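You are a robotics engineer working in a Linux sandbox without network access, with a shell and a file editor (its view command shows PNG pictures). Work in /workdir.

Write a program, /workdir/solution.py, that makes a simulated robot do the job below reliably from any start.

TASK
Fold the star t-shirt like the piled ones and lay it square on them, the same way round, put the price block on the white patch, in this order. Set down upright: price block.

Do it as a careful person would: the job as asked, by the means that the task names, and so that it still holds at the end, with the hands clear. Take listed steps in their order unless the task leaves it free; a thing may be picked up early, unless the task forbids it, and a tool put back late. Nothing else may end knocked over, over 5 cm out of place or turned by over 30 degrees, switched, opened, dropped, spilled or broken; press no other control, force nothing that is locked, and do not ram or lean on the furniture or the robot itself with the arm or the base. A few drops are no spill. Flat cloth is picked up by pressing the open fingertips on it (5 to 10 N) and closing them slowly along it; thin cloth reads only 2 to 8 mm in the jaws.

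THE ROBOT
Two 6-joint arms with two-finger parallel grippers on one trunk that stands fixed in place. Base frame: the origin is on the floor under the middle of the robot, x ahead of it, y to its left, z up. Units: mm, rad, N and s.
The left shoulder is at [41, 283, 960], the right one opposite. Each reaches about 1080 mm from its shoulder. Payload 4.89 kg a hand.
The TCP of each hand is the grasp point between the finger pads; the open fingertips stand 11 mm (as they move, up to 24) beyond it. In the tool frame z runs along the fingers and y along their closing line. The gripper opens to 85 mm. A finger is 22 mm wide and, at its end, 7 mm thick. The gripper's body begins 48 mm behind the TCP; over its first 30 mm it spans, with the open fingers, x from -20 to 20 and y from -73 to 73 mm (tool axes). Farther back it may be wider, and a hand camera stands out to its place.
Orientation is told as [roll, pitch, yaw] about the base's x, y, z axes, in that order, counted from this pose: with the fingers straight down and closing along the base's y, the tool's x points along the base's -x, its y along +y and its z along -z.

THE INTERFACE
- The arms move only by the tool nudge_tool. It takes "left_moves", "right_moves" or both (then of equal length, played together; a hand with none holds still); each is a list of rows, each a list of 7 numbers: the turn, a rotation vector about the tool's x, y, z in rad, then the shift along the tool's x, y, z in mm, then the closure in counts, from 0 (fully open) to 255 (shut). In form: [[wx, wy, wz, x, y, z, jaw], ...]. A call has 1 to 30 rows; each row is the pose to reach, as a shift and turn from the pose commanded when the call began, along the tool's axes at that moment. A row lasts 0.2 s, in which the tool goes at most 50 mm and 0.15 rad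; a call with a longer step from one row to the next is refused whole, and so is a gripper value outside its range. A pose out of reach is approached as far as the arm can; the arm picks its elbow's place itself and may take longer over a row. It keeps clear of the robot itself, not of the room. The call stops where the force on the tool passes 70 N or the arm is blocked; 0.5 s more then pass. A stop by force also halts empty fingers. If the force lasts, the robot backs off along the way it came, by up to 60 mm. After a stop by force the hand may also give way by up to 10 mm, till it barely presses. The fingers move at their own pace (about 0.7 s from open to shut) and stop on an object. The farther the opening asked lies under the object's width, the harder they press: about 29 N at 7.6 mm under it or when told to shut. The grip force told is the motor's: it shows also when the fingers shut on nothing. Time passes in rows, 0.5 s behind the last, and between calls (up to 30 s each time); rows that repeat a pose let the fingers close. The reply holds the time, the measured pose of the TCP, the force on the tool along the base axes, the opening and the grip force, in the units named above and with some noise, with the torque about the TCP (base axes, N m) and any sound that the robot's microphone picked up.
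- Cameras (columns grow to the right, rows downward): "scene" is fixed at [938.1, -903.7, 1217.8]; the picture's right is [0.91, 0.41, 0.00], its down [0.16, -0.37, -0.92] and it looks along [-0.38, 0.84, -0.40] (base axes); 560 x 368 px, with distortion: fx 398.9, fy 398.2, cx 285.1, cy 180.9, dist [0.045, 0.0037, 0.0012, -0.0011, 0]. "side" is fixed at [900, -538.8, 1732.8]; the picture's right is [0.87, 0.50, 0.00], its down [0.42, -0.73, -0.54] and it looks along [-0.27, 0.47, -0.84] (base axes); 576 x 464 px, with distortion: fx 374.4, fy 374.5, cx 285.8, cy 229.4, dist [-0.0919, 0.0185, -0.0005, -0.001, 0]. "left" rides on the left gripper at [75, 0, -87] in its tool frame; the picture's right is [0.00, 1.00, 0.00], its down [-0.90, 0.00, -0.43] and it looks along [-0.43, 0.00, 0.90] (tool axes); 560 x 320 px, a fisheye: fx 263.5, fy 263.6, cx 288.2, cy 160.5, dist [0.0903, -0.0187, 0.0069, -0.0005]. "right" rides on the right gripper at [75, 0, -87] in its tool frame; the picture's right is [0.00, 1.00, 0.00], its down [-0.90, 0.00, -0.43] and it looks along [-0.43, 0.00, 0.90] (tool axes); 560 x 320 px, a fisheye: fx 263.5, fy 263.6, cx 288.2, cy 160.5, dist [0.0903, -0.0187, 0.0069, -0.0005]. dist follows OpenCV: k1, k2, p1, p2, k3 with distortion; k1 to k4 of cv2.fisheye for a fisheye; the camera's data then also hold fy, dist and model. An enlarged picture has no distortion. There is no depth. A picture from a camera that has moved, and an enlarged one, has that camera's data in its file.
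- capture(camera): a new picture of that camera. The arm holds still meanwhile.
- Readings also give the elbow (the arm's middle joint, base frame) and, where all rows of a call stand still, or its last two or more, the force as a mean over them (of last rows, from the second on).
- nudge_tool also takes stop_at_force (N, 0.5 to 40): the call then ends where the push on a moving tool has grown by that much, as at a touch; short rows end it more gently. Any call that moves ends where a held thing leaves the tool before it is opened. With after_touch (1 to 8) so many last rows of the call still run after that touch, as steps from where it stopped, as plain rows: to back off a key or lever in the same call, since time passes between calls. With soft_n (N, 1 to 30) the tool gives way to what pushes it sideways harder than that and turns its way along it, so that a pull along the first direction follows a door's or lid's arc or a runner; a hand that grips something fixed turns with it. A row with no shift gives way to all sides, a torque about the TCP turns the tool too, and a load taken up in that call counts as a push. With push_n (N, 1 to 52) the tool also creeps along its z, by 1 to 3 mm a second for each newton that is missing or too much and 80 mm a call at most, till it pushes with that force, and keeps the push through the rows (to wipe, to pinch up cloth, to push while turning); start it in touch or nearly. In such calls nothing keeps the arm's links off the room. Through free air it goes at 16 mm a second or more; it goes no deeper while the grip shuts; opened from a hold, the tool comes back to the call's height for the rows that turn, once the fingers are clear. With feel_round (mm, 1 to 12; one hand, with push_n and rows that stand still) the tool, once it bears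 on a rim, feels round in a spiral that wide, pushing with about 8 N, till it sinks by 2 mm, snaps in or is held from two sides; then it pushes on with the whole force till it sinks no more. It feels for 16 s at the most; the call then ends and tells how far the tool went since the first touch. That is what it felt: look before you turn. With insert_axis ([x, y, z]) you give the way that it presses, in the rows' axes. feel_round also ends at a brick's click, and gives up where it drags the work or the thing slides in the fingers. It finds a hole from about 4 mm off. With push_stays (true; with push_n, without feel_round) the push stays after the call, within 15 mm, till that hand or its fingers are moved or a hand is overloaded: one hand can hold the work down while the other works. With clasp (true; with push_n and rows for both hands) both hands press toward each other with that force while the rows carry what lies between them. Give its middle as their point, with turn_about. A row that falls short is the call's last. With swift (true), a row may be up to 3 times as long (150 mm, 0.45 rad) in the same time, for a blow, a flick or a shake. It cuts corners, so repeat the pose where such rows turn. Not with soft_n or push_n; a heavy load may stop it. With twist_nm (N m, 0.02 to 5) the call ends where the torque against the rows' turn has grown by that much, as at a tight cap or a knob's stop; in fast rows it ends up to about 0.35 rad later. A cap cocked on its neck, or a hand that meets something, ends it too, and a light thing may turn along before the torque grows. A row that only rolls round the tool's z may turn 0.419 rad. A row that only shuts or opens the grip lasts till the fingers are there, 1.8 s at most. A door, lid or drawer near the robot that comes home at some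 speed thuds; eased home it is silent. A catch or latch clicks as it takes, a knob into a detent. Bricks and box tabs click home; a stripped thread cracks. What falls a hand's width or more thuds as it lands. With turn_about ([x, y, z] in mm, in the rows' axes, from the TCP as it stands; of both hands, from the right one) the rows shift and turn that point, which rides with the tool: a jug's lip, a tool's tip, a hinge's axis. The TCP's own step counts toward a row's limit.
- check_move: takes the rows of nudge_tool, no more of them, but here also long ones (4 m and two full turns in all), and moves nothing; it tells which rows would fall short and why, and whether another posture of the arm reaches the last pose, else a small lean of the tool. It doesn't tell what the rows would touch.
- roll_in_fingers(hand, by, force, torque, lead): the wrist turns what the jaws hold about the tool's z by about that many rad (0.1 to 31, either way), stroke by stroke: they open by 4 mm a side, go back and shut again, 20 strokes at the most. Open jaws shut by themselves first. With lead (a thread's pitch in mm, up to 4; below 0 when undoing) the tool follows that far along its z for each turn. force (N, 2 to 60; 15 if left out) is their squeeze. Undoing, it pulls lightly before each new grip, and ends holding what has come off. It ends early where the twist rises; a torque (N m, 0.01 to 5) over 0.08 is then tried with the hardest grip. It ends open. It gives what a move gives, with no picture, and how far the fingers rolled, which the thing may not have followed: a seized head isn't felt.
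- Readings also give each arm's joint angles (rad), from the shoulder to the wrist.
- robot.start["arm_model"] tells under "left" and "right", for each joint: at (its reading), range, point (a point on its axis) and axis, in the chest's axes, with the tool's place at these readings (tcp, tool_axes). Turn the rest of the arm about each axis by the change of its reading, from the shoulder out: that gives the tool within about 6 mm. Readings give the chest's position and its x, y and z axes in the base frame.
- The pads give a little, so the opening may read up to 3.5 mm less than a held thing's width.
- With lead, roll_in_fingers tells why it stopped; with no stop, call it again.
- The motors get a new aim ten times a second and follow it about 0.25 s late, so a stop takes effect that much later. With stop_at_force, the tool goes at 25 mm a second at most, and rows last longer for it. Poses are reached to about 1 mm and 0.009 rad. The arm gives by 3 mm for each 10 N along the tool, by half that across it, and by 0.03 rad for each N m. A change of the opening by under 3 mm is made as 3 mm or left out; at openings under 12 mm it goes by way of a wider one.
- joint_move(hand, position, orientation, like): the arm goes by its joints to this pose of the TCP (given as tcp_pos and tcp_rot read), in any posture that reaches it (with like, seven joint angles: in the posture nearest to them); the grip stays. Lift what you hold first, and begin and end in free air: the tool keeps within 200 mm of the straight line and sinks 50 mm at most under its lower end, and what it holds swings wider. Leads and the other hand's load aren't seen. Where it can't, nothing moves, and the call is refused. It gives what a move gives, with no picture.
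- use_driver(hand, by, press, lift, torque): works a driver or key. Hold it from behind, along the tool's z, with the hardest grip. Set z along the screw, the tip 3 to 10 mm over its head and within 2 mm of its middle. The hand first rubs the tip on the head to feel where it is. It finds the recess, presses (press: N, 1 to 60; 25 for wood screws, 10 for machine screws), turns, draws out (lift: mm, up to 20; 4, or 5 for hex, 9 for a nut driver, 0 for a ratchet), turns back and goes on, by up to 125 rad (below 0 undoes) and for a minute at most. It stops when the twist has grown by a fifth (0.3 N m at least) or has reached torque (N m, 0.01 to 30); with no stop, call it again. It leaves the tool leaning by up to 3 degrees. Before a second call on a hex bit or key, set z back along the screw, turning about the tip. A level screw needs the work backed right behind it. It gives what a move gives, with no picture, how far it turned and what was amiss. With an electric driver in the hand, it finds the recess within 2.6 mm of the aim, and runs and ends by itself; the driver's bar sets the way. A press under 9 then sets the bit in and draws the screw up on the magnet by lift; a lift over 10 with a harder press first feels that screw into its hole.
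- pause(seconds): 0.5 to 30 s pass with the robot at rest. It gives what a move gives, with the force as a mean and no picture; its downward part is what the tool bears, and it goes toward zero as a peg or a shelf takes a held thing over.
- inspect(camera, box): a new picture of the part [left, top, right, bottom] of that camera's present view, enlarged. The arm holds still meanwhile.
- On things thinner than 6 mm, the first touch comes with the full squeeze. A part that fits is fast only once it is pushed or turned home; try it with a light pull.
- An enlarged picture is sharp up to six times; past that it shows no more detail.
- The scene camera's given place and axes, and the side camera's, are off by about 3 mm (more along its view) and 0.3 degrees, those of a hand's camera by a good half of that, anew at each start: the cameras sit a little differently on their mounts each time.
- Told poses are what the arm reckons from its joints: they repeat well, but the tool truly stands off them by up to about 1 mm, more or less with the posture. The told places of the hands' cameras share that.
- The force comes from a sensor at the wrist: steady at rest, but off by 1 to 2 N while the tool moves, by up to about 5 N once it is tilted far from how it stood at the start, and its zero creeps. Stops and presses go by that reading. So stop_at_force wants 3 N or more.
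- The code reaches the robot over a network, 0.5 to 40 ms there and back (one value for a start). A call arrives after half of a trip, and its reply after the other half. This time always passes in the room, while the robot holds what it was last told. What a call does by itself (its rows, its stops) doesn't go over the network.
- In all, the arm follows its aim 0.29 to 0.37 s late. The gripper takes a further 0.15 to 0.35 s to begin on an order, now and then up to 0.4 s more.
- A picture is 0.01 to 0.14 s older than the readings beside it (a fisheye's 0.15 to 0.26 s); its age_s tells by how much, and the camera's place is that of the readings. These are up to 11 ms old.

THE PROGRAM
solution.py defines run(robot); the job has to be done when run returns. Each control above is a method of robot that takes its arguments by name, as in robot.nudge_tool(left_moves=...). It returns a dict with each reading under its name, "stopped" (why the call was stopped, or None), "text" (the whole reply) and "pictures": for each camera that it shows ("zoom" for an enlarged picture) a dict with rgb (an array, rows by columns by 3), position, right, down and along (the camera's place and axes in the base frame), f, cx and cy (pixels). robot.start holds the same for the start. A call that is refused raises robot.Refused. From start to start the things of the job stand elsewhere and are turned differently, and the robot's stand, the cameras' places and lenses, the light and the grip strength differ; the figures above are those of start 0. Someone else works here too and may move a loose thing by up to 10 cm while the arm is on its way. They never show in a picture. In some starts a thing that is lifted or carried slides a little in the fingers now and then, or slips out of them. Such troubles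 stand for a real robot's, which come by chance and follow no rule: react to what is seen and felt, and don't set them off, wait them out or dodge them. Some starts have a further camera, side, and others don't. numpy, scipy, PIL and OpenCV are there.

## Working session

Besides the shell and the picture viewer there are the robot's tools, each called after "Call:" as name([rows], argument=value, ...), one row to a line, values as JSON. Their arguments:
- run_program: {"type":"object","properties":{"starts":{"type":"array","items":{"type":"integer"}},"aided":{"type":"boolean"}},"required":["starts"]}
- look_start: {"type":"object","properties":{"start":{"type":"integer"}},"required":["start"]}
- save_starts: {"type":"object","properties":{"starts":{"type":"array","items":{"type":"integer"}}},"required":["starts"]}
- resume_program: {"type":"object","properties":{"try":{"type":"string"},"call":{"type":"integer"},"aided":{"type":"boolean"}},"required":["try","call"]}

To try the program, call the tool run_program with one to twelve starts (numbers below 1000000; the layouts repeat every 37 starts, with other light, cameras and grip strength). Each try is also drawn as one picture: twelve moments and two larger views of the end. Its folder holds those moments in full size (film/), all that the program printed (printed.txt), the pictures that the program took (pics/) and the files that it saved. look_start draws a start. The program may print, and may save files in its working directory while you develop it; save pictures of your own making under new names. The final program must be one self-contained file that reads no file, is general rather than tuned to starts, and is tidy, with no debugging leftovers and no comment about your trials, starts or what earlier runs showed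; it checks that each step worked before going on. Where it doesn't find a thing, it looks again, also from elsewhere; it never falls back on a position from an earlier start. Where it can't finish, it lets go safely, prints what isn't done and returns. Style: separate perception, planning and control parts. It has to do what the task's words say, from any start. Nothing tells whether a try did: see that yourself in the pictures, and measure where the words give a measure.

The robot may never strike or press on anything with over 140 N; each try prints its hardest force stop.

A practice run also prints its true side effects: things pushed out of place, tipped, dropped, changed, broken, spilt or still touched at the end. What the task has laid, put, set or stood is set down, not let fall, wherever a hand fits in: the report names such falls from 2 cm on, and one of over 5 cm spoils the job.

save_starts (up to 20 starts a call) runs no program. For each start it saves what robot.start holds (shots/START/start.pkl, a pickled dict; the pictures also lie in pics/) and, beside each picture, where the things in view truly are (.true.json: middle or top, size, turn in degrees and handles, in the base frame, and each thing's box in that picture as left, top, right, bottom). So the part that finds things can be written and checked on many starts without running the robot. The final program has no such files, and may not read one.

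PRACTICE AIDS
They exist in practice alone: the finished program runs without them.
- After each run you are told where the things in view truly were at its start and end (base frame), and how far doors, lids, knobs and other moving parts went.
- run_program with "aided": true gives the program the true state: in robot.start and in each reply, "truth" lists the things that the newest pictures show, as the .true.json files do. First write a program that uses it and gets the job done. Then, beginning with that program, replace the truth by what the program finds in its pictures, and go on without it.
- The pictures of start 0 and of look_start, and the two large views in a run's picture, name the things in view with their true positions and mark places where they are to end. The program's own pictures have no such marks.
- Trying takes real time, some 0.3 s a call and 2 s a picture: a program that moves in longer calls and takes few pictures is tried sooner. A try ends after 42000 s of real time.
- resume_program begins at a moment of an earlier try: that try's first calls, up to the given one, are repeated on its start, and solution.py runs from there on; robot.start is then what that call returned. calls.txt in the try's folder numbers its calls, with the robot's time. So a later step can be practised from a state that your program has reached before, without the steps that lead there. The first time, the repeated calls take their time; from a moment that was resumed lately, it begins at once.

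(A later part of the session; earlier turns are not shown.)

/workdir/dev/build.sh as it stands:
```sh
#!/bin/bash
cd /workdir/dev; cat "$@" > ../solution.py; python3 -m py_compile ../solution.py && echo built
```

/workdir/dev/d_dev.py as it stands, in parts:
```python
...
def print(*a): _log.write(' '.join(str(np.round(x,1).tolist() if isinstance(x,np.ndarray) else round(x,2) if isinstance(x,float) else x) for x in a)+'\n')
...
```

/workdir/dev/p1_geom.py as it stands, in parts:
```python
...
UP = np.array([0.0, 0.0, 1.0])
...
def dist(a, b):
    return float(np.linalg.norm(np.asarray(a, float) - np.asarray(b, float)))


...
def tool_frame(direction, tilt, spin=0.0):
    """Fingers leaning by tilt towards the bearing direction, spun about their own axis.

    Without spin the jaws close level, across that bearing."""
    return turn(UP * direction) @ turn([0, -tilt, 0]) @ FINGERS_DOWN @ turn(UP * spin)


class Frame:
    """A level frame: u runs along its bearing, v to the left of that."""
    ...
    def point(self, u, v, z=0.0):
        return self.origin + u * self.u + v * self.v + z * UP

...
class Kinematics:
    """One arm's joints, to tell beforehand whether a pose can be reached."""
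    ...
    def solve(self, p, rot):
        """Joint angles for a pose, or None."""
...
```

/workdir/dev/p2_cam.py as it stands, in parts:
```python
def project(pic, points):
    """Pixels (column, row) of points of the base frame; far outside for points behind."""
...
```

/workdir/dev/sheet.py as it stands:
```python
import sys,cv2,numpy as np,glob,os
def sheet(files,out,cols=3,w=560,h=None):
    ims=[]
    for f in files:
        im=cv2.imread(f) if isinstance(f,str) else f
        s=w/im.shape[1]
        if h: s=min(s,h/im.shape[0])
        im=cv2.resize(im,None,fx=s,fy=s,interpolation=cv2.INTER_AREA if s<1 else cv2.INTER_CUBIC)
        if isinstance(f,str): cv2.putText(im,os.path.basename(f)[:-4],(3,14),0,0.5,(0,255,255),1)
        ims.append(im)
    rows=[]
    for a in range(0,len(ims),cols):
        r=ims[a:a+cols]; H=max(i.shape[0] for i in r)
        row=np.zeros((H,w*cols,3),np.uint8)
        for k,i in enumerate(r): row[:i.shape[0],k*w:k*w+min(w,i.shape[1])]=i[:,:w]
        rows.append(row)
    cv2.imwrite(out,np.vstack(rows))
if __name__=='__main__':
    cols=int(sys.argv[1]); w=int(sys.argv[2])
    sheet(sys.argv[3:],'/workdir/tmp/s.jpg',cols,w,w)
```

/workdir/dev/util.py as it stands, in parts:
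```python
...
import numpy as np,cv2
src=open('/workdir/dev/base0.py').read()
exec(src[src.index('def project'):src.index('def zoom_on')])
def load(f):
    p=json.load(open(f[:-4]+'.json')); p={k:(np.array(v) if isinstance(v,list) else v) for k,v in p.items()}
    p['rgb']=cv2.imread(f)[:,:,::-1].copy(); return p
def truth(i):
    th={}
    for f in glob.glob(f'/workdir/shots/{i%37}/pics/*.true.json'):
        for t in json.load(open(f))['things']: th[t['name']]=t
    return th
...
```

```bash
cd /workdir; for s in 2 9 17 41 48 60 79 87 99 118 127 137; do echo "== $s"; grep -E "^(target|A |B |B2|umax|EMPTY|Trouble|.*Error)" runs/009_start$s/log.txt | tr '\n' ';'; grep '   t=' runs/009_start$s/log.txt | tail -1 | cut -c1-30; done; cat runs/009_start60/log.txt | cut -c1-200
```

```text
== 2
target 3 270.19;target 2 431.48;umax 385;A [[317.0, 394.0], [318.0, 535.0], [290.0, 541.0], [242.0, 102.0], [357.0, 308.0]] [11.0, 2.0, 7.0, 17.0] 0.36;   t=51.4 r=894 n=7 l:[765, 10
== 9
target 3 287.34;target 2 420.67;umax 420;A [[312.0, 399.0], [125.0, 492.0], [273.0, 519.0], [237.0, 97.0], [296.0, 312.0]] [5.0, 37.0, 1.0, 17.0] 0.36;umax 420;   t=64.3 r=1061 n=15 l:[854, 
== 17
target 3 294.4;target 2 424.34;umax 405;A [[138.0, 328.0], [288.0, 504.0], [317.0, 533.0], [314.0, 85.0], [216.0, 315.0]] [13.0, 15.0, 11.0, 12.0] 0.35;umax 365;B [[-34.0, 171.0], [90.0, 439.0], [14.0, 493.0], [229.0, 191.0], [-1.0, 275.0]] [12.0, 3.0, 3.0, 11.0] 0.32;   t=76.8 r=1183 n=7 l:[803, 1
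== 41
target 3 269.11;target 2 432.64;umax 360;A [[344.0, 395.0], [305.0, 540.0], [277.0, 556.0], [255.0, 103.0], [358.0, 319.0]] [8.0, 15.0, 14.0, 24.0] 0.36;   t=58.2 r=987 n=7 l:[770, 39
== 48
target 3 270.49;target 2 423.04;umax 420;A [[333.0, 411.0], [311.0, 545.0], [263.0, 565.0], [256.0, 111.0], [343.0, 335.0]] [15.0, 4.0, 10.0, 9.0] 0.33;   t=58.4 r=974 n=8 l:[715, 14
== 60
target 3 265.78;target 2 425.71;umax 420;A [[5.0, 143.0], [51.0, 453.0], [301.0, 525.0], [244.0, 109.0], [303.0, 329.0]] [2.0, 1.0, 19.0, 16.0] 0.77;umax 420;B [[-34.0, 169.0], [-56.0, 460.0], [232.0, 464.0], [289.0, 158.0], [346.0, 386.0]] [5.0, 1.0, 1.0, 11.0] 0.88;   t=74.1 r=1084 n=7 l:[766, 1
== 79
target 3 263.15;target 2 421.04;umax 335;A [[364.0, 410.0], [327.0, 518.0], [305.0, 564.0], [254.0, 110.0], [330.0, 343.0]] [20.0, 16.0, 19.0, 9.0] 0.38;   t=56.5 r=1027 n=7 l:[791, 1
== 87
target 3 272.71;target 2 431.33;umax 315;A [[41.0, 178.0], [11.0, 493.0], [253.0, 529.0], [290.0, 99.0], [243.0, 325.0]] [9.0, 5.0, 1.0, 16.0] 0.73;umax 285;B2 [[-45.0, 241.0], [-32.0, 392.0], [300.0, 485.0], [204.0, 171.0], [342.0, 270.0]] [7.0, 19.0, 8.0, 7.0] 0.69;   t=84.1 r=1197 n=6 l:[838, 1
== 99
target 3 267.21;target 2 424.38;umax 395;A [[147.0, 351.0], [216.0, 492.0], [85.0, 494.0], [262.0, 121.0], [145.0, 241.0]] [2.0, 1.0, 1.0, 9.0] 0.44;umax 365;B2 [[150.0, 500.0], [1.0, 451.0], [45.0, 288.0], [257.0, 232.0], [67.0, 221.0]] [8.0, 2.0, 1.0, 16.0] 0.48;   t=82.1 r=1163 n=6 l:[796, 7
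== 118
target 3 269.93;target 2 432.67;umax 360;A [[2.0, 163.0], [9.0, 487.0], [267.0, 514.0], [292.0, 87.0], [256.0, 322.0]] [2.0, 8.0, 1.0, 16.0] 0.76;umax 325;B2 [[-29.0, 251.0], [-29.0, 389.0], [286.0, 492.0], [279.0, 151.0], [353.0, 318.0]] [8.0, 14.0, 1.0, 8.0] 0.7;   t=87.2 r=1198 n=6 l:[799, 1
== 127
target 3 282.67;target 2 432.23;umax 420;A [[274.0, 385.0], [287.0, 528.0], [326.0, 533.0], [255.0, 102.0], [281.0, 330.0]] [2.0, 8.0, 5.0, 17.0] 0.31;umax 415;   t=64.3 r=1079 n=15 l:[902, 
== 137
target 3 286.18;target 2 428.32;umax 345;A [[291.0, 387.0], [312.0, 532.0], [320.0, 535.0], [263.0, 92.0], [276.0, 307.0]] [2.0, 2.0, 1.0, 12.0] 0.34;   t=53.2 r=870 n=7 l:[779, 63
{'fling': True}
   t=2.7 r=2 n=6 l:[748, 436, 1070] F[-0.1, 0.4, 0.1] gap 85.1/0.0 r:[661, -264, 1031] F[0.2, 0.2, -0.6] gap 85.1/0.0 
   t=7.6 r=49 n=16 l:[750, 302, 811] F[-0.3, 1.0, -0.5] gap 2.8/21.6 r:[480, -250, 1080] F[-1.3, -0.7, 2.1] gap 85.1/0.1 
   t=10.5 r=100 n=11 l:[751, 446, 922] F[0.2, 0.8, -1.0] gap 30.0/0.0 
   t=13.3 r=153 n=11 l:[760, 580, 797] F[-0.5, -0.5, 1.0] gap 10.4/6.1 
   t=17.6 r=268 n=18 l:[673, 124, 1210] F[-1.7, 0.9, -0.5] gap 6.7/23.2 
   t=19.4 r=305 n=6 r:[609, -53, 1000] F[-3.2, -1.2, 4.3] gap 85.1/0.0 
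   truth [[672, 75, 1003], [706, 118, 1093], [756, 54, 1095], [632, 156, 949]] [774.0, 71.0, 1096.0] 0.13
   t=21.5 r=347 n=7 r:[491, 73, 1000] F[-2.3, -0.6, 2.1] gap 85.1/0.0 
   truth [[672, 75, 1002], [706, 118, 1093], [757, 56, 1094], [633, 155, 949]] [775.0, 73.0, 1096.0] 0.13
target 3 265.78
   t=23.1 r=381 n=4 r:[542, 70, 1001] F[-4.0, -1.1, 3.8] gap 85.1/0.1 
   truth [[671, 76, 1002], [706, 118, 1093], [757, 56, 1094], [632, 155, 949]] [775.0, 73.0, 1096.0] 0.13
   t=26.1 r=451 n=8 r:[639, 156, 967] F[-3.7, -1.2, 3.8] gap 2.5/25.7 
   t=27.9 r=500 n=6 l:[675, 224, 1170] F[-2.4, -0.5, -0.7] gap 6.7/22.8 r:[672, 26, 1170] F[-2.4, -0.3, 2.6] gap 2.5/25.9 
   t=30.1 r=544 n=3 l:[675, 224, 1171] F[-2.3, 0.2, -0.7] gap 84.8/0.0 
   t=32.0 r=570 n=5 l:[477, 358, 1171] F[-2.4, 0.0, 0.0] gap 84.8/0.0 r:[674, 125, 1331] F[-3.0, -1.6, 2.7] gap 2.5/26.2 
   t=34.0 r=597 n=6 l:[563, 278, 950] F[0.0, -0.5, 1.2] gap 84.8/0.1 
   truth [[625, 168, 1056], [665, 159, 890], [714, 183, 910], [674, 125, 1310]] [763.0, 142.0, 1144.0] 0.13
   t=36.1 r=627 n=7 l:[484, 124, 951] F[-3.6, 0.8, -0.8] gap 84.8/0.1 
   truth [[624, 171, 1056], [661, 156, 890], [713, 182, 910], [674, 125, 1310]] [761.0, 138.0, 1144.0] 0.13
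target 2 425.71
   t=37.7 r=649 n=4 l:[598, 233, 962] F[-2.9, -0.9, 0.0] gap 84.8/0.0 
   truth [[625, 171, 1056], [663, 157, 891], [714, 183, 910], [674, 125, 1310]] [761.0, 138.0, 1144.0] 0.13
   t=40.6 r=692 n=8 l:[716, 178, 928] F[-2.9, -0.9, -0.1] gap 2.5/25.3 
umax 420
   t=43.1 r=735 n=9 l:[536, 337, 1070] F[-2.1, 0.8, 0.0] gap 2.5/25.4 r:[530, -62, 1070] F[-2.3, -0.5, 3.3] gap 2.5/25.8 
   truth [[484, -32, 785], [493, 277, 762], [536, 338, 1054], [525, -66, 1050]] [599.0, 152.0, 993.0] 0.28
   t=46.5 r=795 n=13 l:[832, 332, 814] F[-2.8, 0.7, -0.5] gap 2.5/26.1 r:[825, -68, 814] F[-2.4, -0.7, 1.1] gap 2.5/25.7 
   t=49.0 r=826 n=6 l:[782, 338, 903] F[-2.0, 0.6, -0.3] gap 59.9/0.2 r:[779, -89, 903] F[-1.6, 0.0, 1.8] gap 59.9/0.2 
   t=52.1 r=830 n=8 l:[715, 136, 1060] F[0.9, -0.4, -0.2] gap 85.1/0.1 r:[499, -111, 960] F[-0.6, -0.5, 1.2] gap 84.8/0.0 
A [[5.0, 143.0], [51.0, 453.0], [301.0, 525.0], [244.0, 109.0], [303.0, 329.0]] [2.0, 1.0, 19.0, 16.0] 0.77
   t=54.0 r=832 n=6 l:[627, 254, 870] F[0.4, 0.2, -0.2] gap 40.0/0.1 r:[583, -8, 870] F[-0.4, -0.2, -0.1] gap 39.5/0.1 
   t=55.3 r=841 n=3 l:[627, 254, 765] F[-0.6, -0.4, 6.9] gap 40.0/0.9 r:[583, -8, 765] F[0.2, -0.4, 6.0] gap 40.0/0.6 
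   t=58.2 r=906 n=9 l:[627, 254, 766] F[-0.5, -1.3, 6.9] gap 3.6/25.2 r:[584, -6, 766] F[0.7, 1.2, 7.0] gap 3.9/25.7 
umax 420
   t=62.8 r=975 n=15 l:[848, 271, 1196] F[-2.6, 0.7, -0.8] gap 3.1/25.4 r:[841, 13, 1197] F[-2.2, -0.1, 1.2] gap 3.9/25.8 
   truth [[851, 17, 1171], [842, 284, 1127], [863, 288, 921], [869, -3, 877]] [892.0, 207.0, 840.0] 0.18
   t=63.9 r=992 n=2 l:[847, 272, 1196] F[-2.3, 0.9, -0.9] gap 3.1/25.0 r:[841, 12, 1197] F[-2.6, -0.9, 2.2] gap 3.9/26.2 
   t=65.4 r=1012 n=4 l:[946, 271, 1037] F[-2.7, 0.0, -0.3] gap 3.1/25.5 r:[941, 10, 1037] F[-2.4, -1.0, 2.5] gap 3.9/25.8 
   t=68.6 r=1047 n=13 l:[540, 277, 783] F[-0.2, -1.3, -0.5] gap 3.6/25.2 r:[535, 14, 782] F[-0.6, 1.3, 0.4] gap 3.9/26.0 
   truth [[532, 9, 755], [513, 288, 742], [798, 287, 741], [850, -20, 751]] [911.0, 207.0, 742.0] 0.86
   t=69.6 r=1061 n=1 l:[540, 276, 769] F[-0.5, -1.1, 1.7] gap 3.1/25.3 r:[535, 15, 768] F[-1.1, 0.5, 2.9] gap 3.9/25.5 
   t=71.8 r=1082 n=5 l:[540, 277, 858] F[-0.1, 0.5, -0.7] gap 32.5/0.0 r:[536, 14, 857] F[-0.8, 0.0, 0.6] gap 31.9/0.0 
   t=74.1 r=1084 n=7 l:[766, 142, 1057] F[0.7, -0.5, -0.2] gap 85.1/0.0 r:[499, -134, 968] F[-0.5, 0.0, 0.6] gap 85.1/0.0 
B [[-34.0, 169.0], [-56.0, 460.0], [232.0, 464.0], [289.0, 158.0], [346.0, 386.0]] [5.0, 1.0, 1.0, 11.0] 0.88
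```

View /workdir/runs/009_start60/film.png

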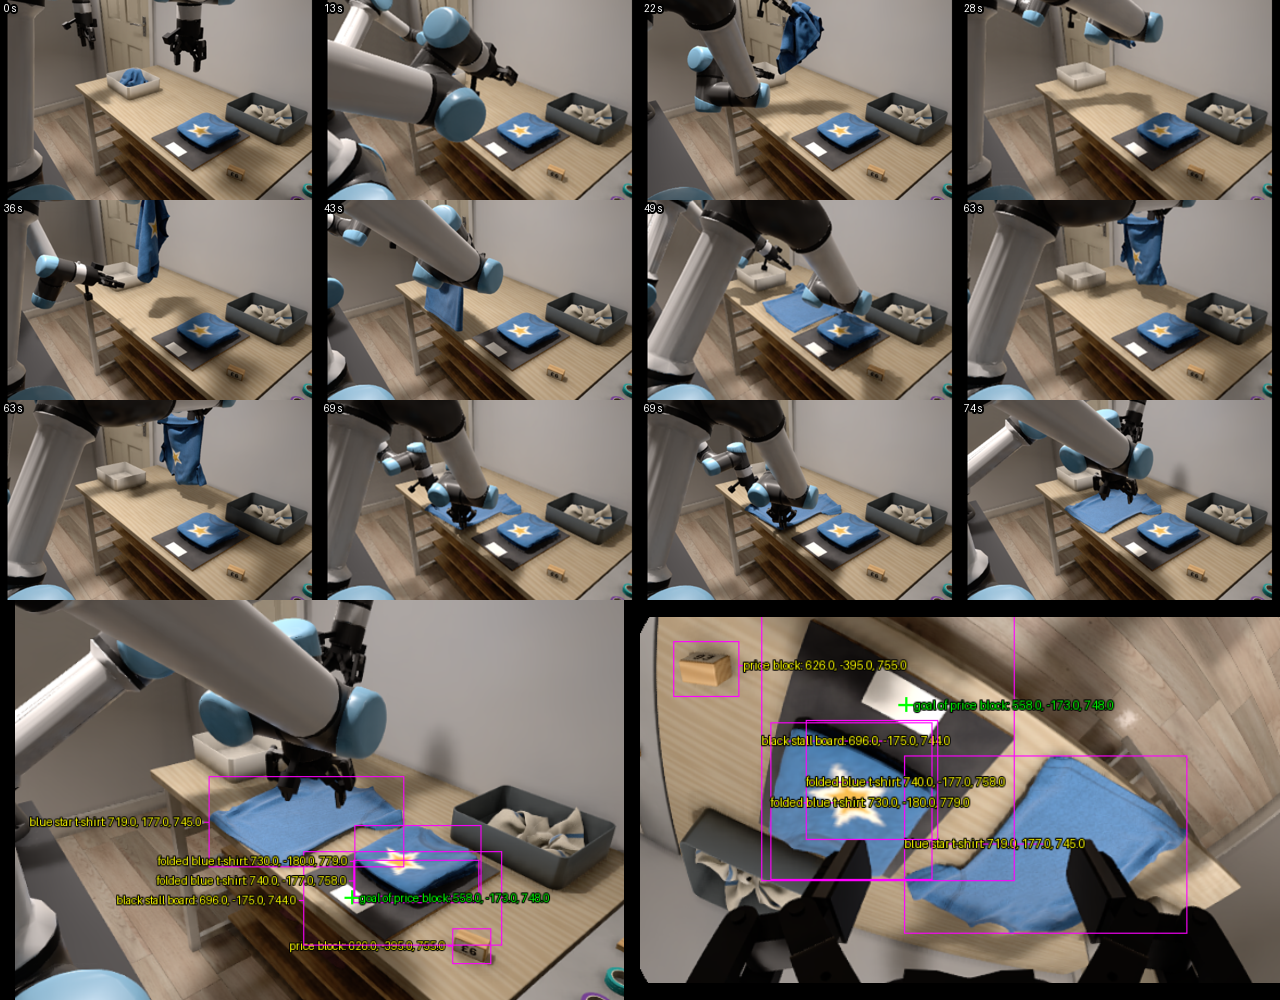

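```bash
cd /workdir; cat > dev/lib.py <<'EOF'
import pickle,glob,os,sys,json
import numpy as np,cv2
sys.path.insert(0,'/workdir/dev')
for f in('p1_geom.py','p2_cam.py'): exec(open('/workdir/dev/'+f).read())
from sheet import sheet
def unpack(x):
    if isinstance(x,dict):
        if set(x)=={'origin','angle'}: return Frame(x['origin'],x['angle'])
        return {k:(cv2.imdecode(np.frombuffer(v,np.uint8),1) if k=='rgb' else unpack(v)) for k,v in x.items()}
    if isinstance(x,list): return [unpack(v) for v in x]
    return x
def LD(f): return unpack(pickle.load(open(f,'rb')))
def G(run,tag): return sorted(glob.glob(f'/workdir/runs/{run}/d/*_{tag}.pkl'),key=lambda f:(f.split('/')[3][:3],int(f.split('start')[1].split('/')[0].split('_')[0]),f))
def name(f): return f.split('/')[3].replace('_start','/')+' '+os.path.basename(f)[:-4]
def bgr(p,txt=None):
    im=np.ascontiguousarray((p['rgb'] if isinstance(p,dict) else p)[:,:,::-1])
    if txt: cv2.putText(im,txt,(3,int(im.shape[1]/22)),0,im.shape[1]/700,(0,255,255),max(1,im.shape[1]//400))
    return im
def rectify(pic,T,ur,vr,z,res=1.5):
    U,V=np.meshgrid(np.arange(ur[1],ur[0],-res),np.arange(vr[1],vr[0],-res),indexing='ij')
    q=project(pic,T.origin+U[...,None]*T.u+V[...,None]*T.v+UP*z).astype(np.float32)
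    return cv2.remap(pic['rgb'],q[...,0],q[...,1],cv2.INTER_LINEAR)
def show(ims,cols,w): sheet(ims,'/workdir/tmp/s.jpg',cols,w,w)
def truth(i):
    th={}
    for f in glob.glob(f'/workdir/shots/{i%37}/pics/*.true.json'):
        for t in json.load(open(f))['things']: th[t['name']]=t
    return th
EOF
cat > tmp/v.py <<'EOF'
import sys; sys.path.insert(0,'/workdir/dev')
from lib import *
ims=[]
for f in G('009*','A'):
    d=LD(f); ims.append(bgr(rectify(d['pics'][1],d['T'],(-90,420),(30,620),742),name(f)))
print(d['pics'][1]['rgb'].shape)
show(ims,4,390)
EOF
python3 tmp/v.py
```

```text
(560, 560, 3)
```

View /workdir/tmp/s.jpg

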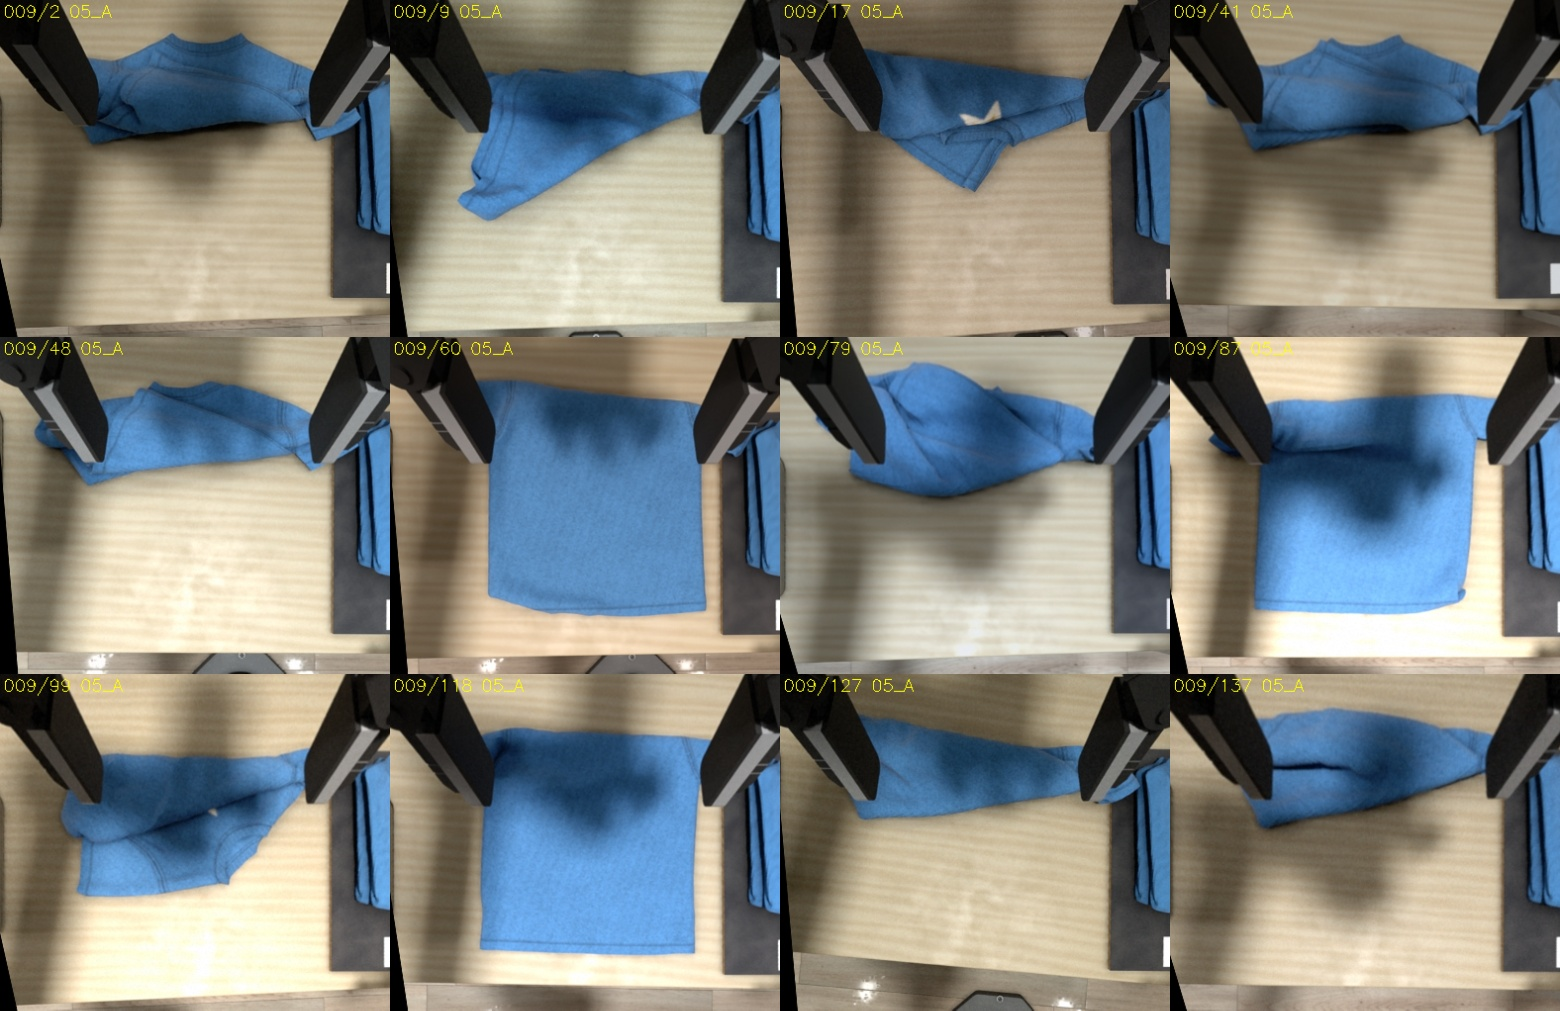

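```bash
cd /workdir; for s in 2 9 17 41 48 60 79 87 99 118 127 137; do echo "== $s"; grep -A4 "target 2" runs/009_start$s/log.txt | grep -E "truth|gap 2" | cut -c1-150;  grep -A2 -m1 "umax" runs/009_start$s/log.txt | tail -2| cut -c1-170; done
cat > tmp/v.py <<'EOF'
import sys; sys.path.insert(0,'/workdir/dev')
from lib import *
ims=[]
for f in G('009*','hang'):
    if '03_' not in f: continue
    d=LD(f); 
    ims.append(np.hstack([bgr(np.ascontiguousarray(d['pics'][k]['rgb'][::-1,::-1][:,190:370]),name(f)) for k in (0,1)]))
show(ims,4,390)
EOF
python3 tmp/v.py
```

```text
== 2
   truth [[812, 180, 1053], [726, 113, 884], [777, 162, 903], [779, 101, 1312]] [864.0, 103.0, 1140.0] 0.13
   t=42.9 r=774 n=9 l:[642, 314, 1070] F[1.1, 0.8, -0.3] gap 4.1/42.9 r:[628, -87, 1071] F[2.9, -0.9, 0.0] gap 2.4/43.3 
   truth [[681, 214, 1048], [676, 337, 1058], [636, 316, 1052], [627, -88, 1052]] [711.0, 125.0, 1000.0] 0.29
== 9
   truth [[741, 61, 1066], [635, -6, 891], [699, 47, 916], [670, -30, 1304]] [755.0, -37.0, 1148.0] 0.13
   t=43.0 r=771 n=9 l:[546, 187, 1070] F[2.4, -1.2, 2.5] gap 3.1/35.3 r:[532, -213, 1070] F[-1.1, 3.5, -1.4] gap 2.3/33.9 
   truth [[600, 79, 1022], [496, 156, 879], [563, 183, 1046], [516, -217, 1047]] [609.0, -18.0, 985.0] 0.24
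== 17
   truth [[805, 230, 1064], [742, 269, 897], [751, 189, 905], [732, 174, 1313]] [806.0, 217.0, 1141.0] 0.12
   t=42.5 r=708 n=9 l:[611, 396, 1070] F[-0.4, 0.0, -1.6] gap 3.2/7.7 r:[582, -3, 1070] F[-0.4, 0.3, 0.9] gap 2.3/37.3 
   truth [[618, 219, 884], [633, 365, 1031], [615, 395, 1049], [575, -9, 1055]] [611.0, 202.0, 967.0] 0.23
== 41
   truth [[850, 120, 1057], [770, 60, 888], [827, 89, 902], [805, 29, 1312]] [867.0, 11.0, 1135.0] 0.13
   t=48.2 r=858 n=9 l:[660, 237, 1070] F[1.7, 0.5, 0.0] gap 4.0/36.9 r:[666, -163, 1070] F[-0.9, 0.1, -2.3] gap 2.6/8.5 
   truth [[736, 127, 1029], [702, 244, 1043], [659, 239, 1051], [663, -165, 1053]] [747.0, 48.0, 998.0] 0.29
== 48
   truth [[764, 189, 1070], [635, 141, 887], [677, 192, 911], [669, 130, 1307]] [747.0, 137.0, 1139.0] 0.13
   t=48.1 r=829 n=9 l:[532, 340, 1070] F[-2.0, 0.0, -0.3] gap 3.1/35.7 r:[532, -60, 1070] F[0.7, -0.7, 0.8] gap 2.4/30.7 
   truth [[601, 232, 1032], [584, 354, 1034], [519, 343, 1055], [523, -64, 1049]] [602.0, 156.0, 1003.0] 0.27
== 60
   truth [[625, 171, 1056], [663, 157, 891], [714, 183, 910], [674, 125, 1310]] [761.0, 138.0, 1144.0] 0.13
   t=40.6 r=692 n=8 l:[716, 178, 928] F[-2.9, -0.9, -0.1] gap 2.5/25.3 
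   t=43.1 r=735 n=9 l:[536, 337, 1070] F[-2.1, 0.8, 0.0] gap 2.5/25.4 r:[530, -62, 1070] F[-2.3, -0.5, 3.3] gap 2.5/25.8 
   truth [[484, -32, 785], [493, 277, 762], [536, 338, 1054], [525, -66, 1050]] [599.0, 152.0, 993.0] 0.28
== 79
   truth [[806, 191, 1057], [794, 146, 890], [868, 106, 912], [824, 96, 1310]] [912.0, 157.0, 1147.0] 0.12
   t=47.7 r=906 n=10 l:[693, 312, 1070] F[0.1, 0.8, 1.0] gap 2.8/39.1 r:[679, -88, 1070] F[1.8, -0.9, 0.0] gap 2.5/38.9 
   truth [[770, 209, 1044], [643, 322, 1053], [699, 312, 1052], [672, -92, 1053]] [754.0, 125.0, 1002.0] 0.29
== 87
   truth [[873, 222, 1057], [791, 128, 885], [870, 212, 909], [820, 128, 1313]] [890.0, 101.0, 1144.0] 0.13
   t=44.7 r=775 n=8 l:[872, 206, 928] F[-0.7, -0.8, -2.7] gap 2.5/19.9 
   t=47.1 r=826 n=9 l:[682, 340, 1070] F[0.0, -1.4, -1.7] gap 2.5/20.7 r:[683, -60, 1070] F[3.7, -2.6, 2.7] gap 2.5/20.8 
   truth [[663, 4, 784], [657, 312, 800], [682, 340, 1050], [676, -64, 1055]] [720.0, 151.0, 982.0] 0.24
== 99
   truth [[775, 137, 1055], [757, 124, 893], [834, 59, 909], [777, 60, 1304]] [824.0, 149.0, 1144.0] 0.12
   t=40.6 r=660 n=8 l:[836, 57, 927] F[-0.4, 0.4, -0.7] gap 28.5/1.5 
   t=43.2 r=715 n=10 l:[651, 275, 1070] F[0.3, 0.9, -1.1] gap 2.9/4.4 r:[630, -125, 1071] F[-1.4, -0.3, 2.2] gap 2.4/24.3 
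   truth [[684, 110, 892], [636, 280, 1044], [587, 276, 910], [620, -126, 1046]] [637.0, 26.0, 907.0] 0.25
== 118
   truth [[782, 244, 1053], [706, 148, 883], [758, 242, 905], [761, 162, 1312]] [826.0, 160.0, 1135.0] 0.13
   t=50.1 r=874 n=9 l:[615, 370, 1070] F[-0.6, -4.0, -1.9] gap 3.2/42.8 r:[622, -30, 1070] F[0.7, -0.4, 0.7] gap 2.4/14.6 
   truth [[611, 16, 783], [622, 328, 782], [609, 372, 1051], [620, -32, 1052]] [673.0, 185.0, 986.0] 0.21
== 127
   truth [[761, 109, 1061], [652, 118, 884], [700, 147, 902], [695, 91, 1312]] [764.0, 98.0, 1135.0] 0.11
   t=44.2 r=812 n=9 l:[532, 283, 1070] F[-1.9, -1.3, -0.9] gap 4.9/32.6 r:[566, -115, 1070] F[-1.3, 2.2, -1.7] gap 2.3/24.0 
   truth [[631, 149, 951], [558, 284, 1028], [552, 286, 1049], [567, -114, 1051]] [608.0, 95.0, 969.0] 0.25
== 137
   truth [[895, 61, 1065], [788, 94, 887], [844, 132, 910], [809, 59, 1305]] [889.0, 43.0, 1143.0] 0.12
   t=44.6 r=741 n=9 l:[670, 262, 1070] F[1.5, -0.2, 1.9] gap 4.4/27.5 r:[677, -138, 1070] F[3.1, -3.4, 0.7] gap 2.3/27.8 
   truth [[755, 142, 988], [717, 268, 1052], [681, 261, 1047], [666, -136, 1046]] [738.0, 67.0, 983.0] 0.26
```

View /workdir/tmp/s.jpg

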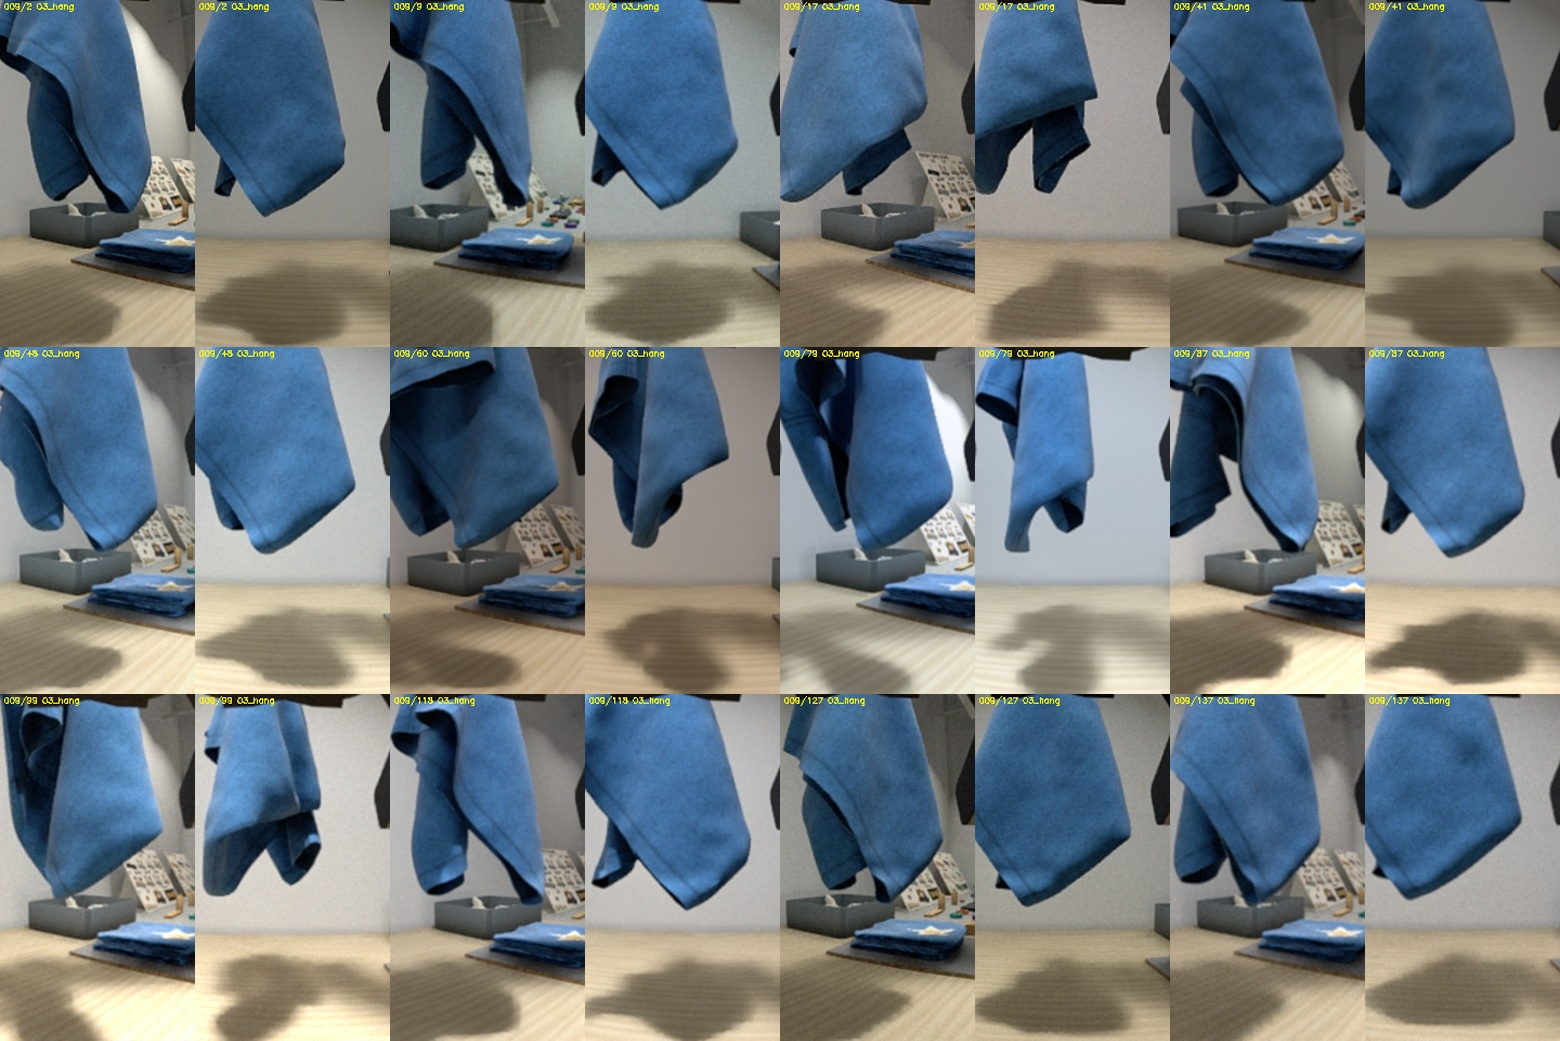

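```bash
cd /workdir; cat > tmp/v.py <<'EOF'
import sys; sys.path.insert(0,'/workdir/dev')
from lib import *
ims=[]
for s in (60,87,118):
    f=G(f'009_start{s}','hemhold')[0]; ims.append(bgr(LD(f)['pics'][1],name(f)))
    f=G(f'009_start{s}','laid')[0]; ims.append(bgr(LD(f)['pics'][1],name(f)))
    f=G(f'009_start{s}','B*')[0]
    d=LD(f); ims.append(bgr(rectify(d['pics'][1],d['T'],(-90,420),(30,620),742),name(f)))
show(ims,3,450)
EOF
python3 tmp/v.py
```

```text
(no output)
```

View /workdir/tmp/s.jpg

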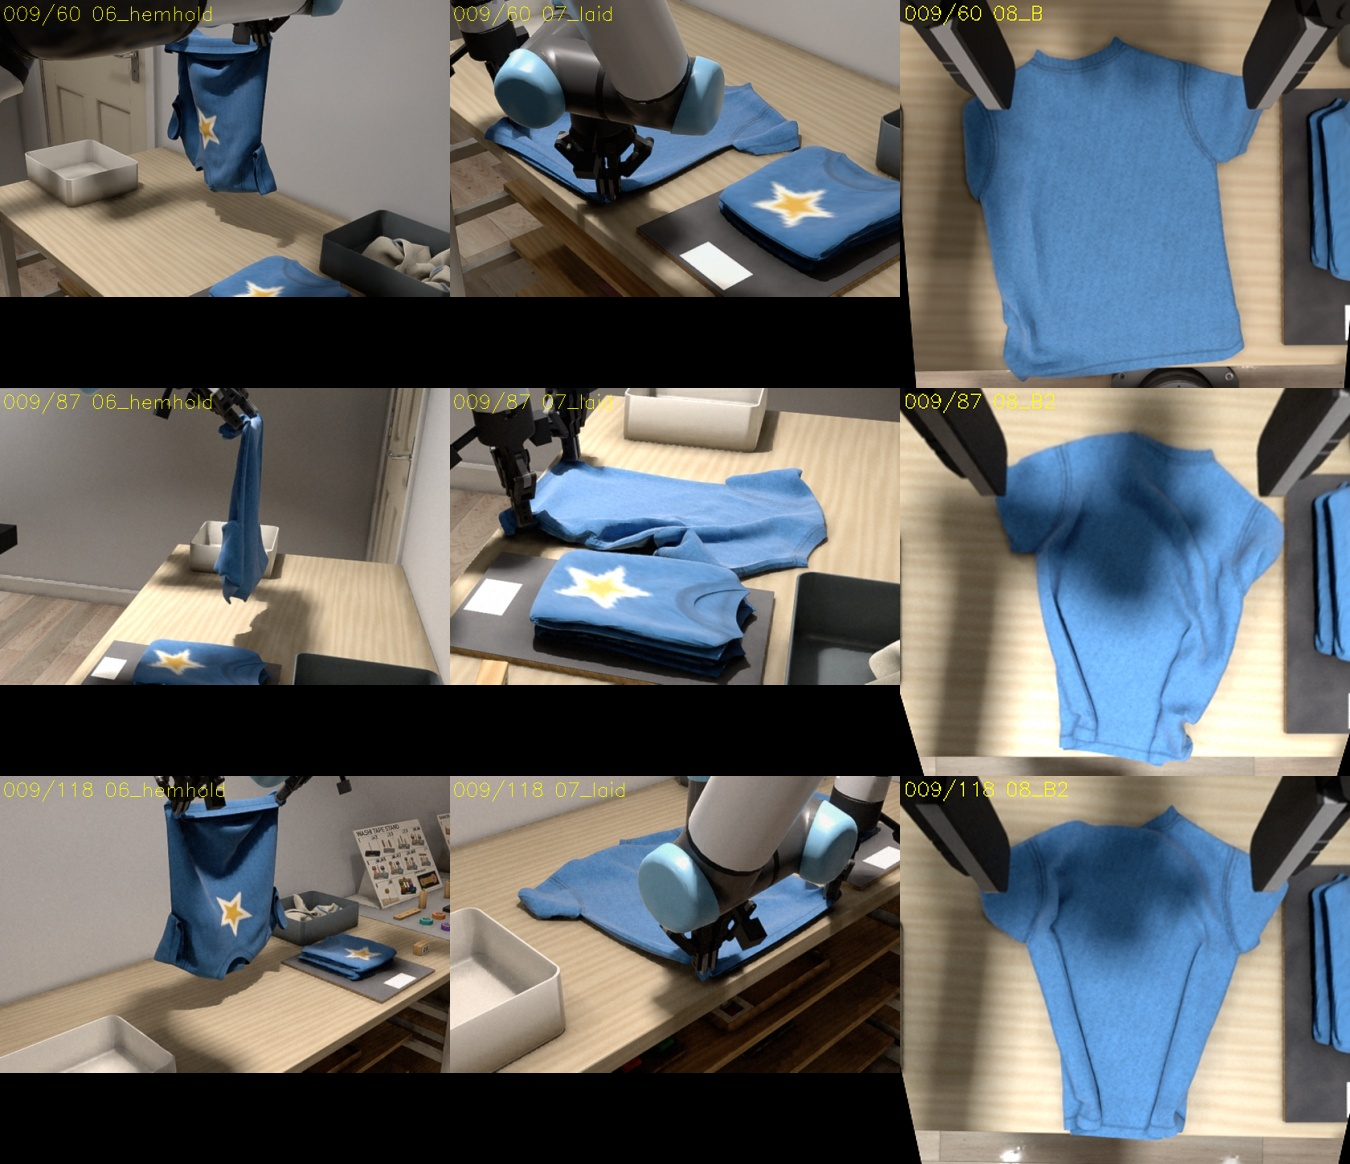

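```bash
cd /workdir; cat > tmp/r.py <<'EOF'
import sys; sys.path.insert(0,'/workdir/dev')
from lib import *
B={'L':np.array([60,420.]),'R':np.array([60,-420.])}
rows=[]
for i in range(37):
    th=truth(i); pa=th['white patch']; T=Frame(pa['top'],np.radians(pa['yaw']+90))
    def um(h,v,r=1045):
        u=600
        while dist(T.point(u,v)[:2],B[h])>r and u>-200: u-=5
        return u
    rows.append((um('R',120),i,pa['top'][:2],pa['yaw'],[um('R',v) for v in(0,120,220,320,420,520)],[um('L',v) for v in(0,120,220,320,420,520)]))
for r in sorted(rows): print(*r[1:])
st=pickle.load(open('shots/0/start.pkl','rb')); K=Kinematics(st['arm_model']['right'],np.array(st['chest position']))
for t in np.arange(0,1.3,0.1):
    r=1100
    while K.solve(np.array([60+r,-420,765.]),tool_frame(0,t)) is None: r-=5
    print(round(t,1),r,end='; ')
EOF
python3 tmp/r.py
```

```text
8 [596.0, 317.0] -44.0 [130, 110, 80, 40, -15, -85] [600, 600, 600, 600, 600, 600]
32 [592.0, 257.0] -45.0 [185, 165, 135, 100, 50, -20] [600, 600, 600, 600, 600, 600]
12 [660.0, 117.0] -91.0 [295, 210, 115, -10, -200, -200] [395, 425, 435, 435, 430, 410]
18 [761.0, -102.0] -90.0 [290, 245, 190, 125, 35, -80] [200, 260, 295, 320, 335, 340]
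34 [762.0, -220.0] -90.0 [320, 290, 250, 200, 135, 55] [120, 200, 250, 290, 315, 335]
29 [753.0, -237.0] -90.0 [335, 305, 270, 220, 160, 80] [115, 200, 255, 295, 320, 340]
36 [754.0, -241.0] -90.0 [335, 305, 270, 220, 160, 80] [115, 200, 250, 290, 320, 340]
14 [760.0, -289.0] -87.0 [330, 315, 290, 250, 200, 135] [70, 175, 240, 290, 330, 355]
19 [709.0, -140.0] -90.0 [355, 315, 265, 205, 125, 20] [230, 295, 335, 365, 385, 395]
13 [712.0, -170.0] -90.0 [360, 325, 280, 220, 145, 50] [210, 280, 325, 355, 375, 390]
1 [748.0, -326.0] -89.0 [350, 335, 310, 275, 225, 160] [40, 150, 220, 270, 310, 340]
5 [705.0, -199.0] -92.0 [375, 340, 295, 240, 170, 75] [190, 260, 305, 340, 360, 375]
26 [709.0, -247.0] -89.0 [380, 350, 320, 275, 215, 140] [155, 245, 300, 340, 375, 395]
22 [708.0, -260.0] -90.0 [380, 355, 325, 280, 220, 145] [145, 230, 290, 330, 360, 380]
24 [712.0, -270.0] -90.0 [380, 355, 325, 280, 220, 145] [130, 220, 280, 325, 355, 375]
15 [699.0, -240.0] -91.0 [390, 360, 320, 275, 210, 125] [165, 250, 300, 340, 365, 385]
20 [706.0, -277.0] -86.0 [385, 365, 340, 300, 250, 185] [140, 245, 310, 360, 395, 425]
4 [699.0, -272.0] -89.0 [390, 370, 340, 295, 240, 170] [145, 240, 295, 345, 375, 400]
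7 [654.0, -140.0] -89.0 [410, 370, 320, 260, 185, 85] [290, 355, 400, 430, 450, 455]
35 [654.0, -140.0] -91.0 [410, 370, 320, 255, 175, 70] [285, 345, 385, 415, 430, 440]
21 [706.0, -330.0] -89.0 [390, 375, 350, 315, 270, 205] [80, 190, 260, 310, 350, 380]
2 [654.0, -197.0] -92.0 [430, 390, 350, 290, 220, 125] [240, 315, 355, 390, 410, 425]
0 [652.0, -204.0] -90.0 [430, 395, 355, 305, 235, 145] [245, 320, 370, 405, 430, 445]
25 [654.0, -236.0] -93.0 [435, 405, 365, 310, 245, 155] [210, 285, 335, 370, 395, 410]
17 [605.0, -115.0] -94.0 [460, 410, 355, 285, 190, 65] [335, 390, 425, 445, 460, 460]
28 [507.0, 36.0] -86.0 [475, 410, 345, 255, 135, -30] [540, 580, 600, 600, 600, 600]
3 [656.0, -275.0] -88.0 [435, 415, 385, 345, 290, 220] [190, 285, 345, 395, 430, 455]
33 [603.0, -181.0] -91.0 [475, 435, 395, 335, 260, 165] [305, 375, 420, 455, 475, 485]
10 [609.0, -213.0] -89.0 [470, 440, 405, 355, 290, 205] [285, 365, 415, 455, 480, 495]
16 [606.0, -222.0] -85.0 [470, 445, 415, 370, 310, 240] [295, 385, 445, 490, 520, 540]
6 [600.0, -208.0] -92.0 [485, 450, 410, 355, 285, 190] [285, 360, 405, 440, 465, 475]
27 [605.0, -251.0] -87.0 [480, 455, 425, 385, 325, 255] [265, 360, 415, 460, 495, 520]
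31 [607.0, -273.0] -93.0 [490, 460, 425, 380, 320, 240] [220, 310, 360, 400, 430, 450]
30 [612.0, -320.0] -90.0 [485, 465, 440, 400, 350, 285] [185, 285, 350, 400, 440, 465]
11 [562.0, -170.0] -90.0 [510, 475, 430, 370, 295, 200] [360, 430, 475, 505, 525, 540]
23 [558.0, -173.0] -91.0 [515, 480, 435, 375, 300, 205] [355, 425, 470, 500, 520, 530]
9 [558.0, -324.0] -92.0 [540, 520, 495, 455, 400, 335] [225, 325, 390, 435, 475, 500]
0.0 915; 0.1 940; 0.2 965; 0.3 985; 0.4 1005; 0.5 1020; 0.6 1035; 0.7 1050; 0.8 1055; 0.9 1060; 1.0 1065; 1.1 1060; 1.2 1055; 
```

```bash
cd /workdir; cat > tmp/v.py <<'EOF'
import sys; sys.path.insert(0,'/workdir/dev')
from lib import *
ims=[]
for s in (118,60):
    f=G(f'009_start{s}','B*')[0]
    d=LD(f); im=rectify(d['pics'][1],d['T'],(-90,130),(130,500),745,0.5); ims.append(bgr(cv2.convertScaleAbs(im,alpha=1.6,beta=-90),name(f)))
ims.append('/workdir/runs/009_start118/film.png')
show(ims[:2],2,740)
EOF
python3 tmp/v.py; ls runs/009_start118/film runs/009_start118; tail -12 runs/009_start118/log.txt | cut -c1-200
```

```text
runs/009_start118:
calls.txt
d
film
film.png
log.txt
pics
printed.txt
solution.py

runs/009_start118/film:
00_0s.png
01_17s.png
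02_26s.png
03_38s.png
04_50s.png
05_50s.png
06_56s.png
07_69s.png
08_69s.png
09_75s.png
10_81s.png
11_87s.png
   truth [[869, 51, 1163], [867, 322, 1165], [896, 344, 873], [894, 35, 879]] [888.0, 190.0, 813.0] 0.16
   t=70.5 r=1075 n=2 l:[852, 316, 1197] F[-1.2, -5.2, -2.3] gap 3.2/42.4 r:[855, 53, 1197] F[-0.1, 0.1, 0.3] gap 3.2/42.8 
   t=72.0 r=1087 n=4 l:[951, 317, 1037] F[-0.8, -4.7, -1.7] gap 3.2/42.9 r:[955, 54, 1038] F[0.1, 0.2, 1.0] gap 3.2/43.2 
   t=74.9 r=1113 n=11 l:[620, 312, 782] F[0.4, -2.4, -0.2] gap 3.2/42.6 r:[625, 47, 782] F[0.7, 1.8, 0.3] gap 3.2/42.6 
   truth [[623, 34, 748], [616, 322, 748], [953, 360, 741], [956, 14, 747]] [996.0, 186.0, 741.0] 0.85
   t=76.9 r=1132 n=6 r:[624, 132, 773] F[0.5, -0.8, 2.5] gap 3.2/42.9 
   t=79.2 r=1153 n=5 r:[624, 132, 862] F[0.1, -0.4, 0.0] gap 32.0/0.0 
   t=81.0 r=1168 n=6 r:[592, -102, 968] F[0.1, -0.8, -0.2] gap 85.2/0.1 
   t=82.9 r=1182 n=6 l:[622, 227, 774] F[-0.2, -0.1, 1.4] gap 3.2/42.4 
   t=85.2 r=1197 n=5 l:[622, 226, 863] F[-0.6, -0.5, -0.8] gap 32.5/0.0 
   t=87.2 r=1198 n=6 l:[799, 184, 1051] F[-0.1, 0.7, 0.4] gap 85.2/0.0 
B2 [[-29.0, 251.0], [-29.0, 389.0], [286.0, 492.0], [279.0, 151.0], [353.0, 318.0]] [8.0, 14.0, 1.0, 8.0] 0.7
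```

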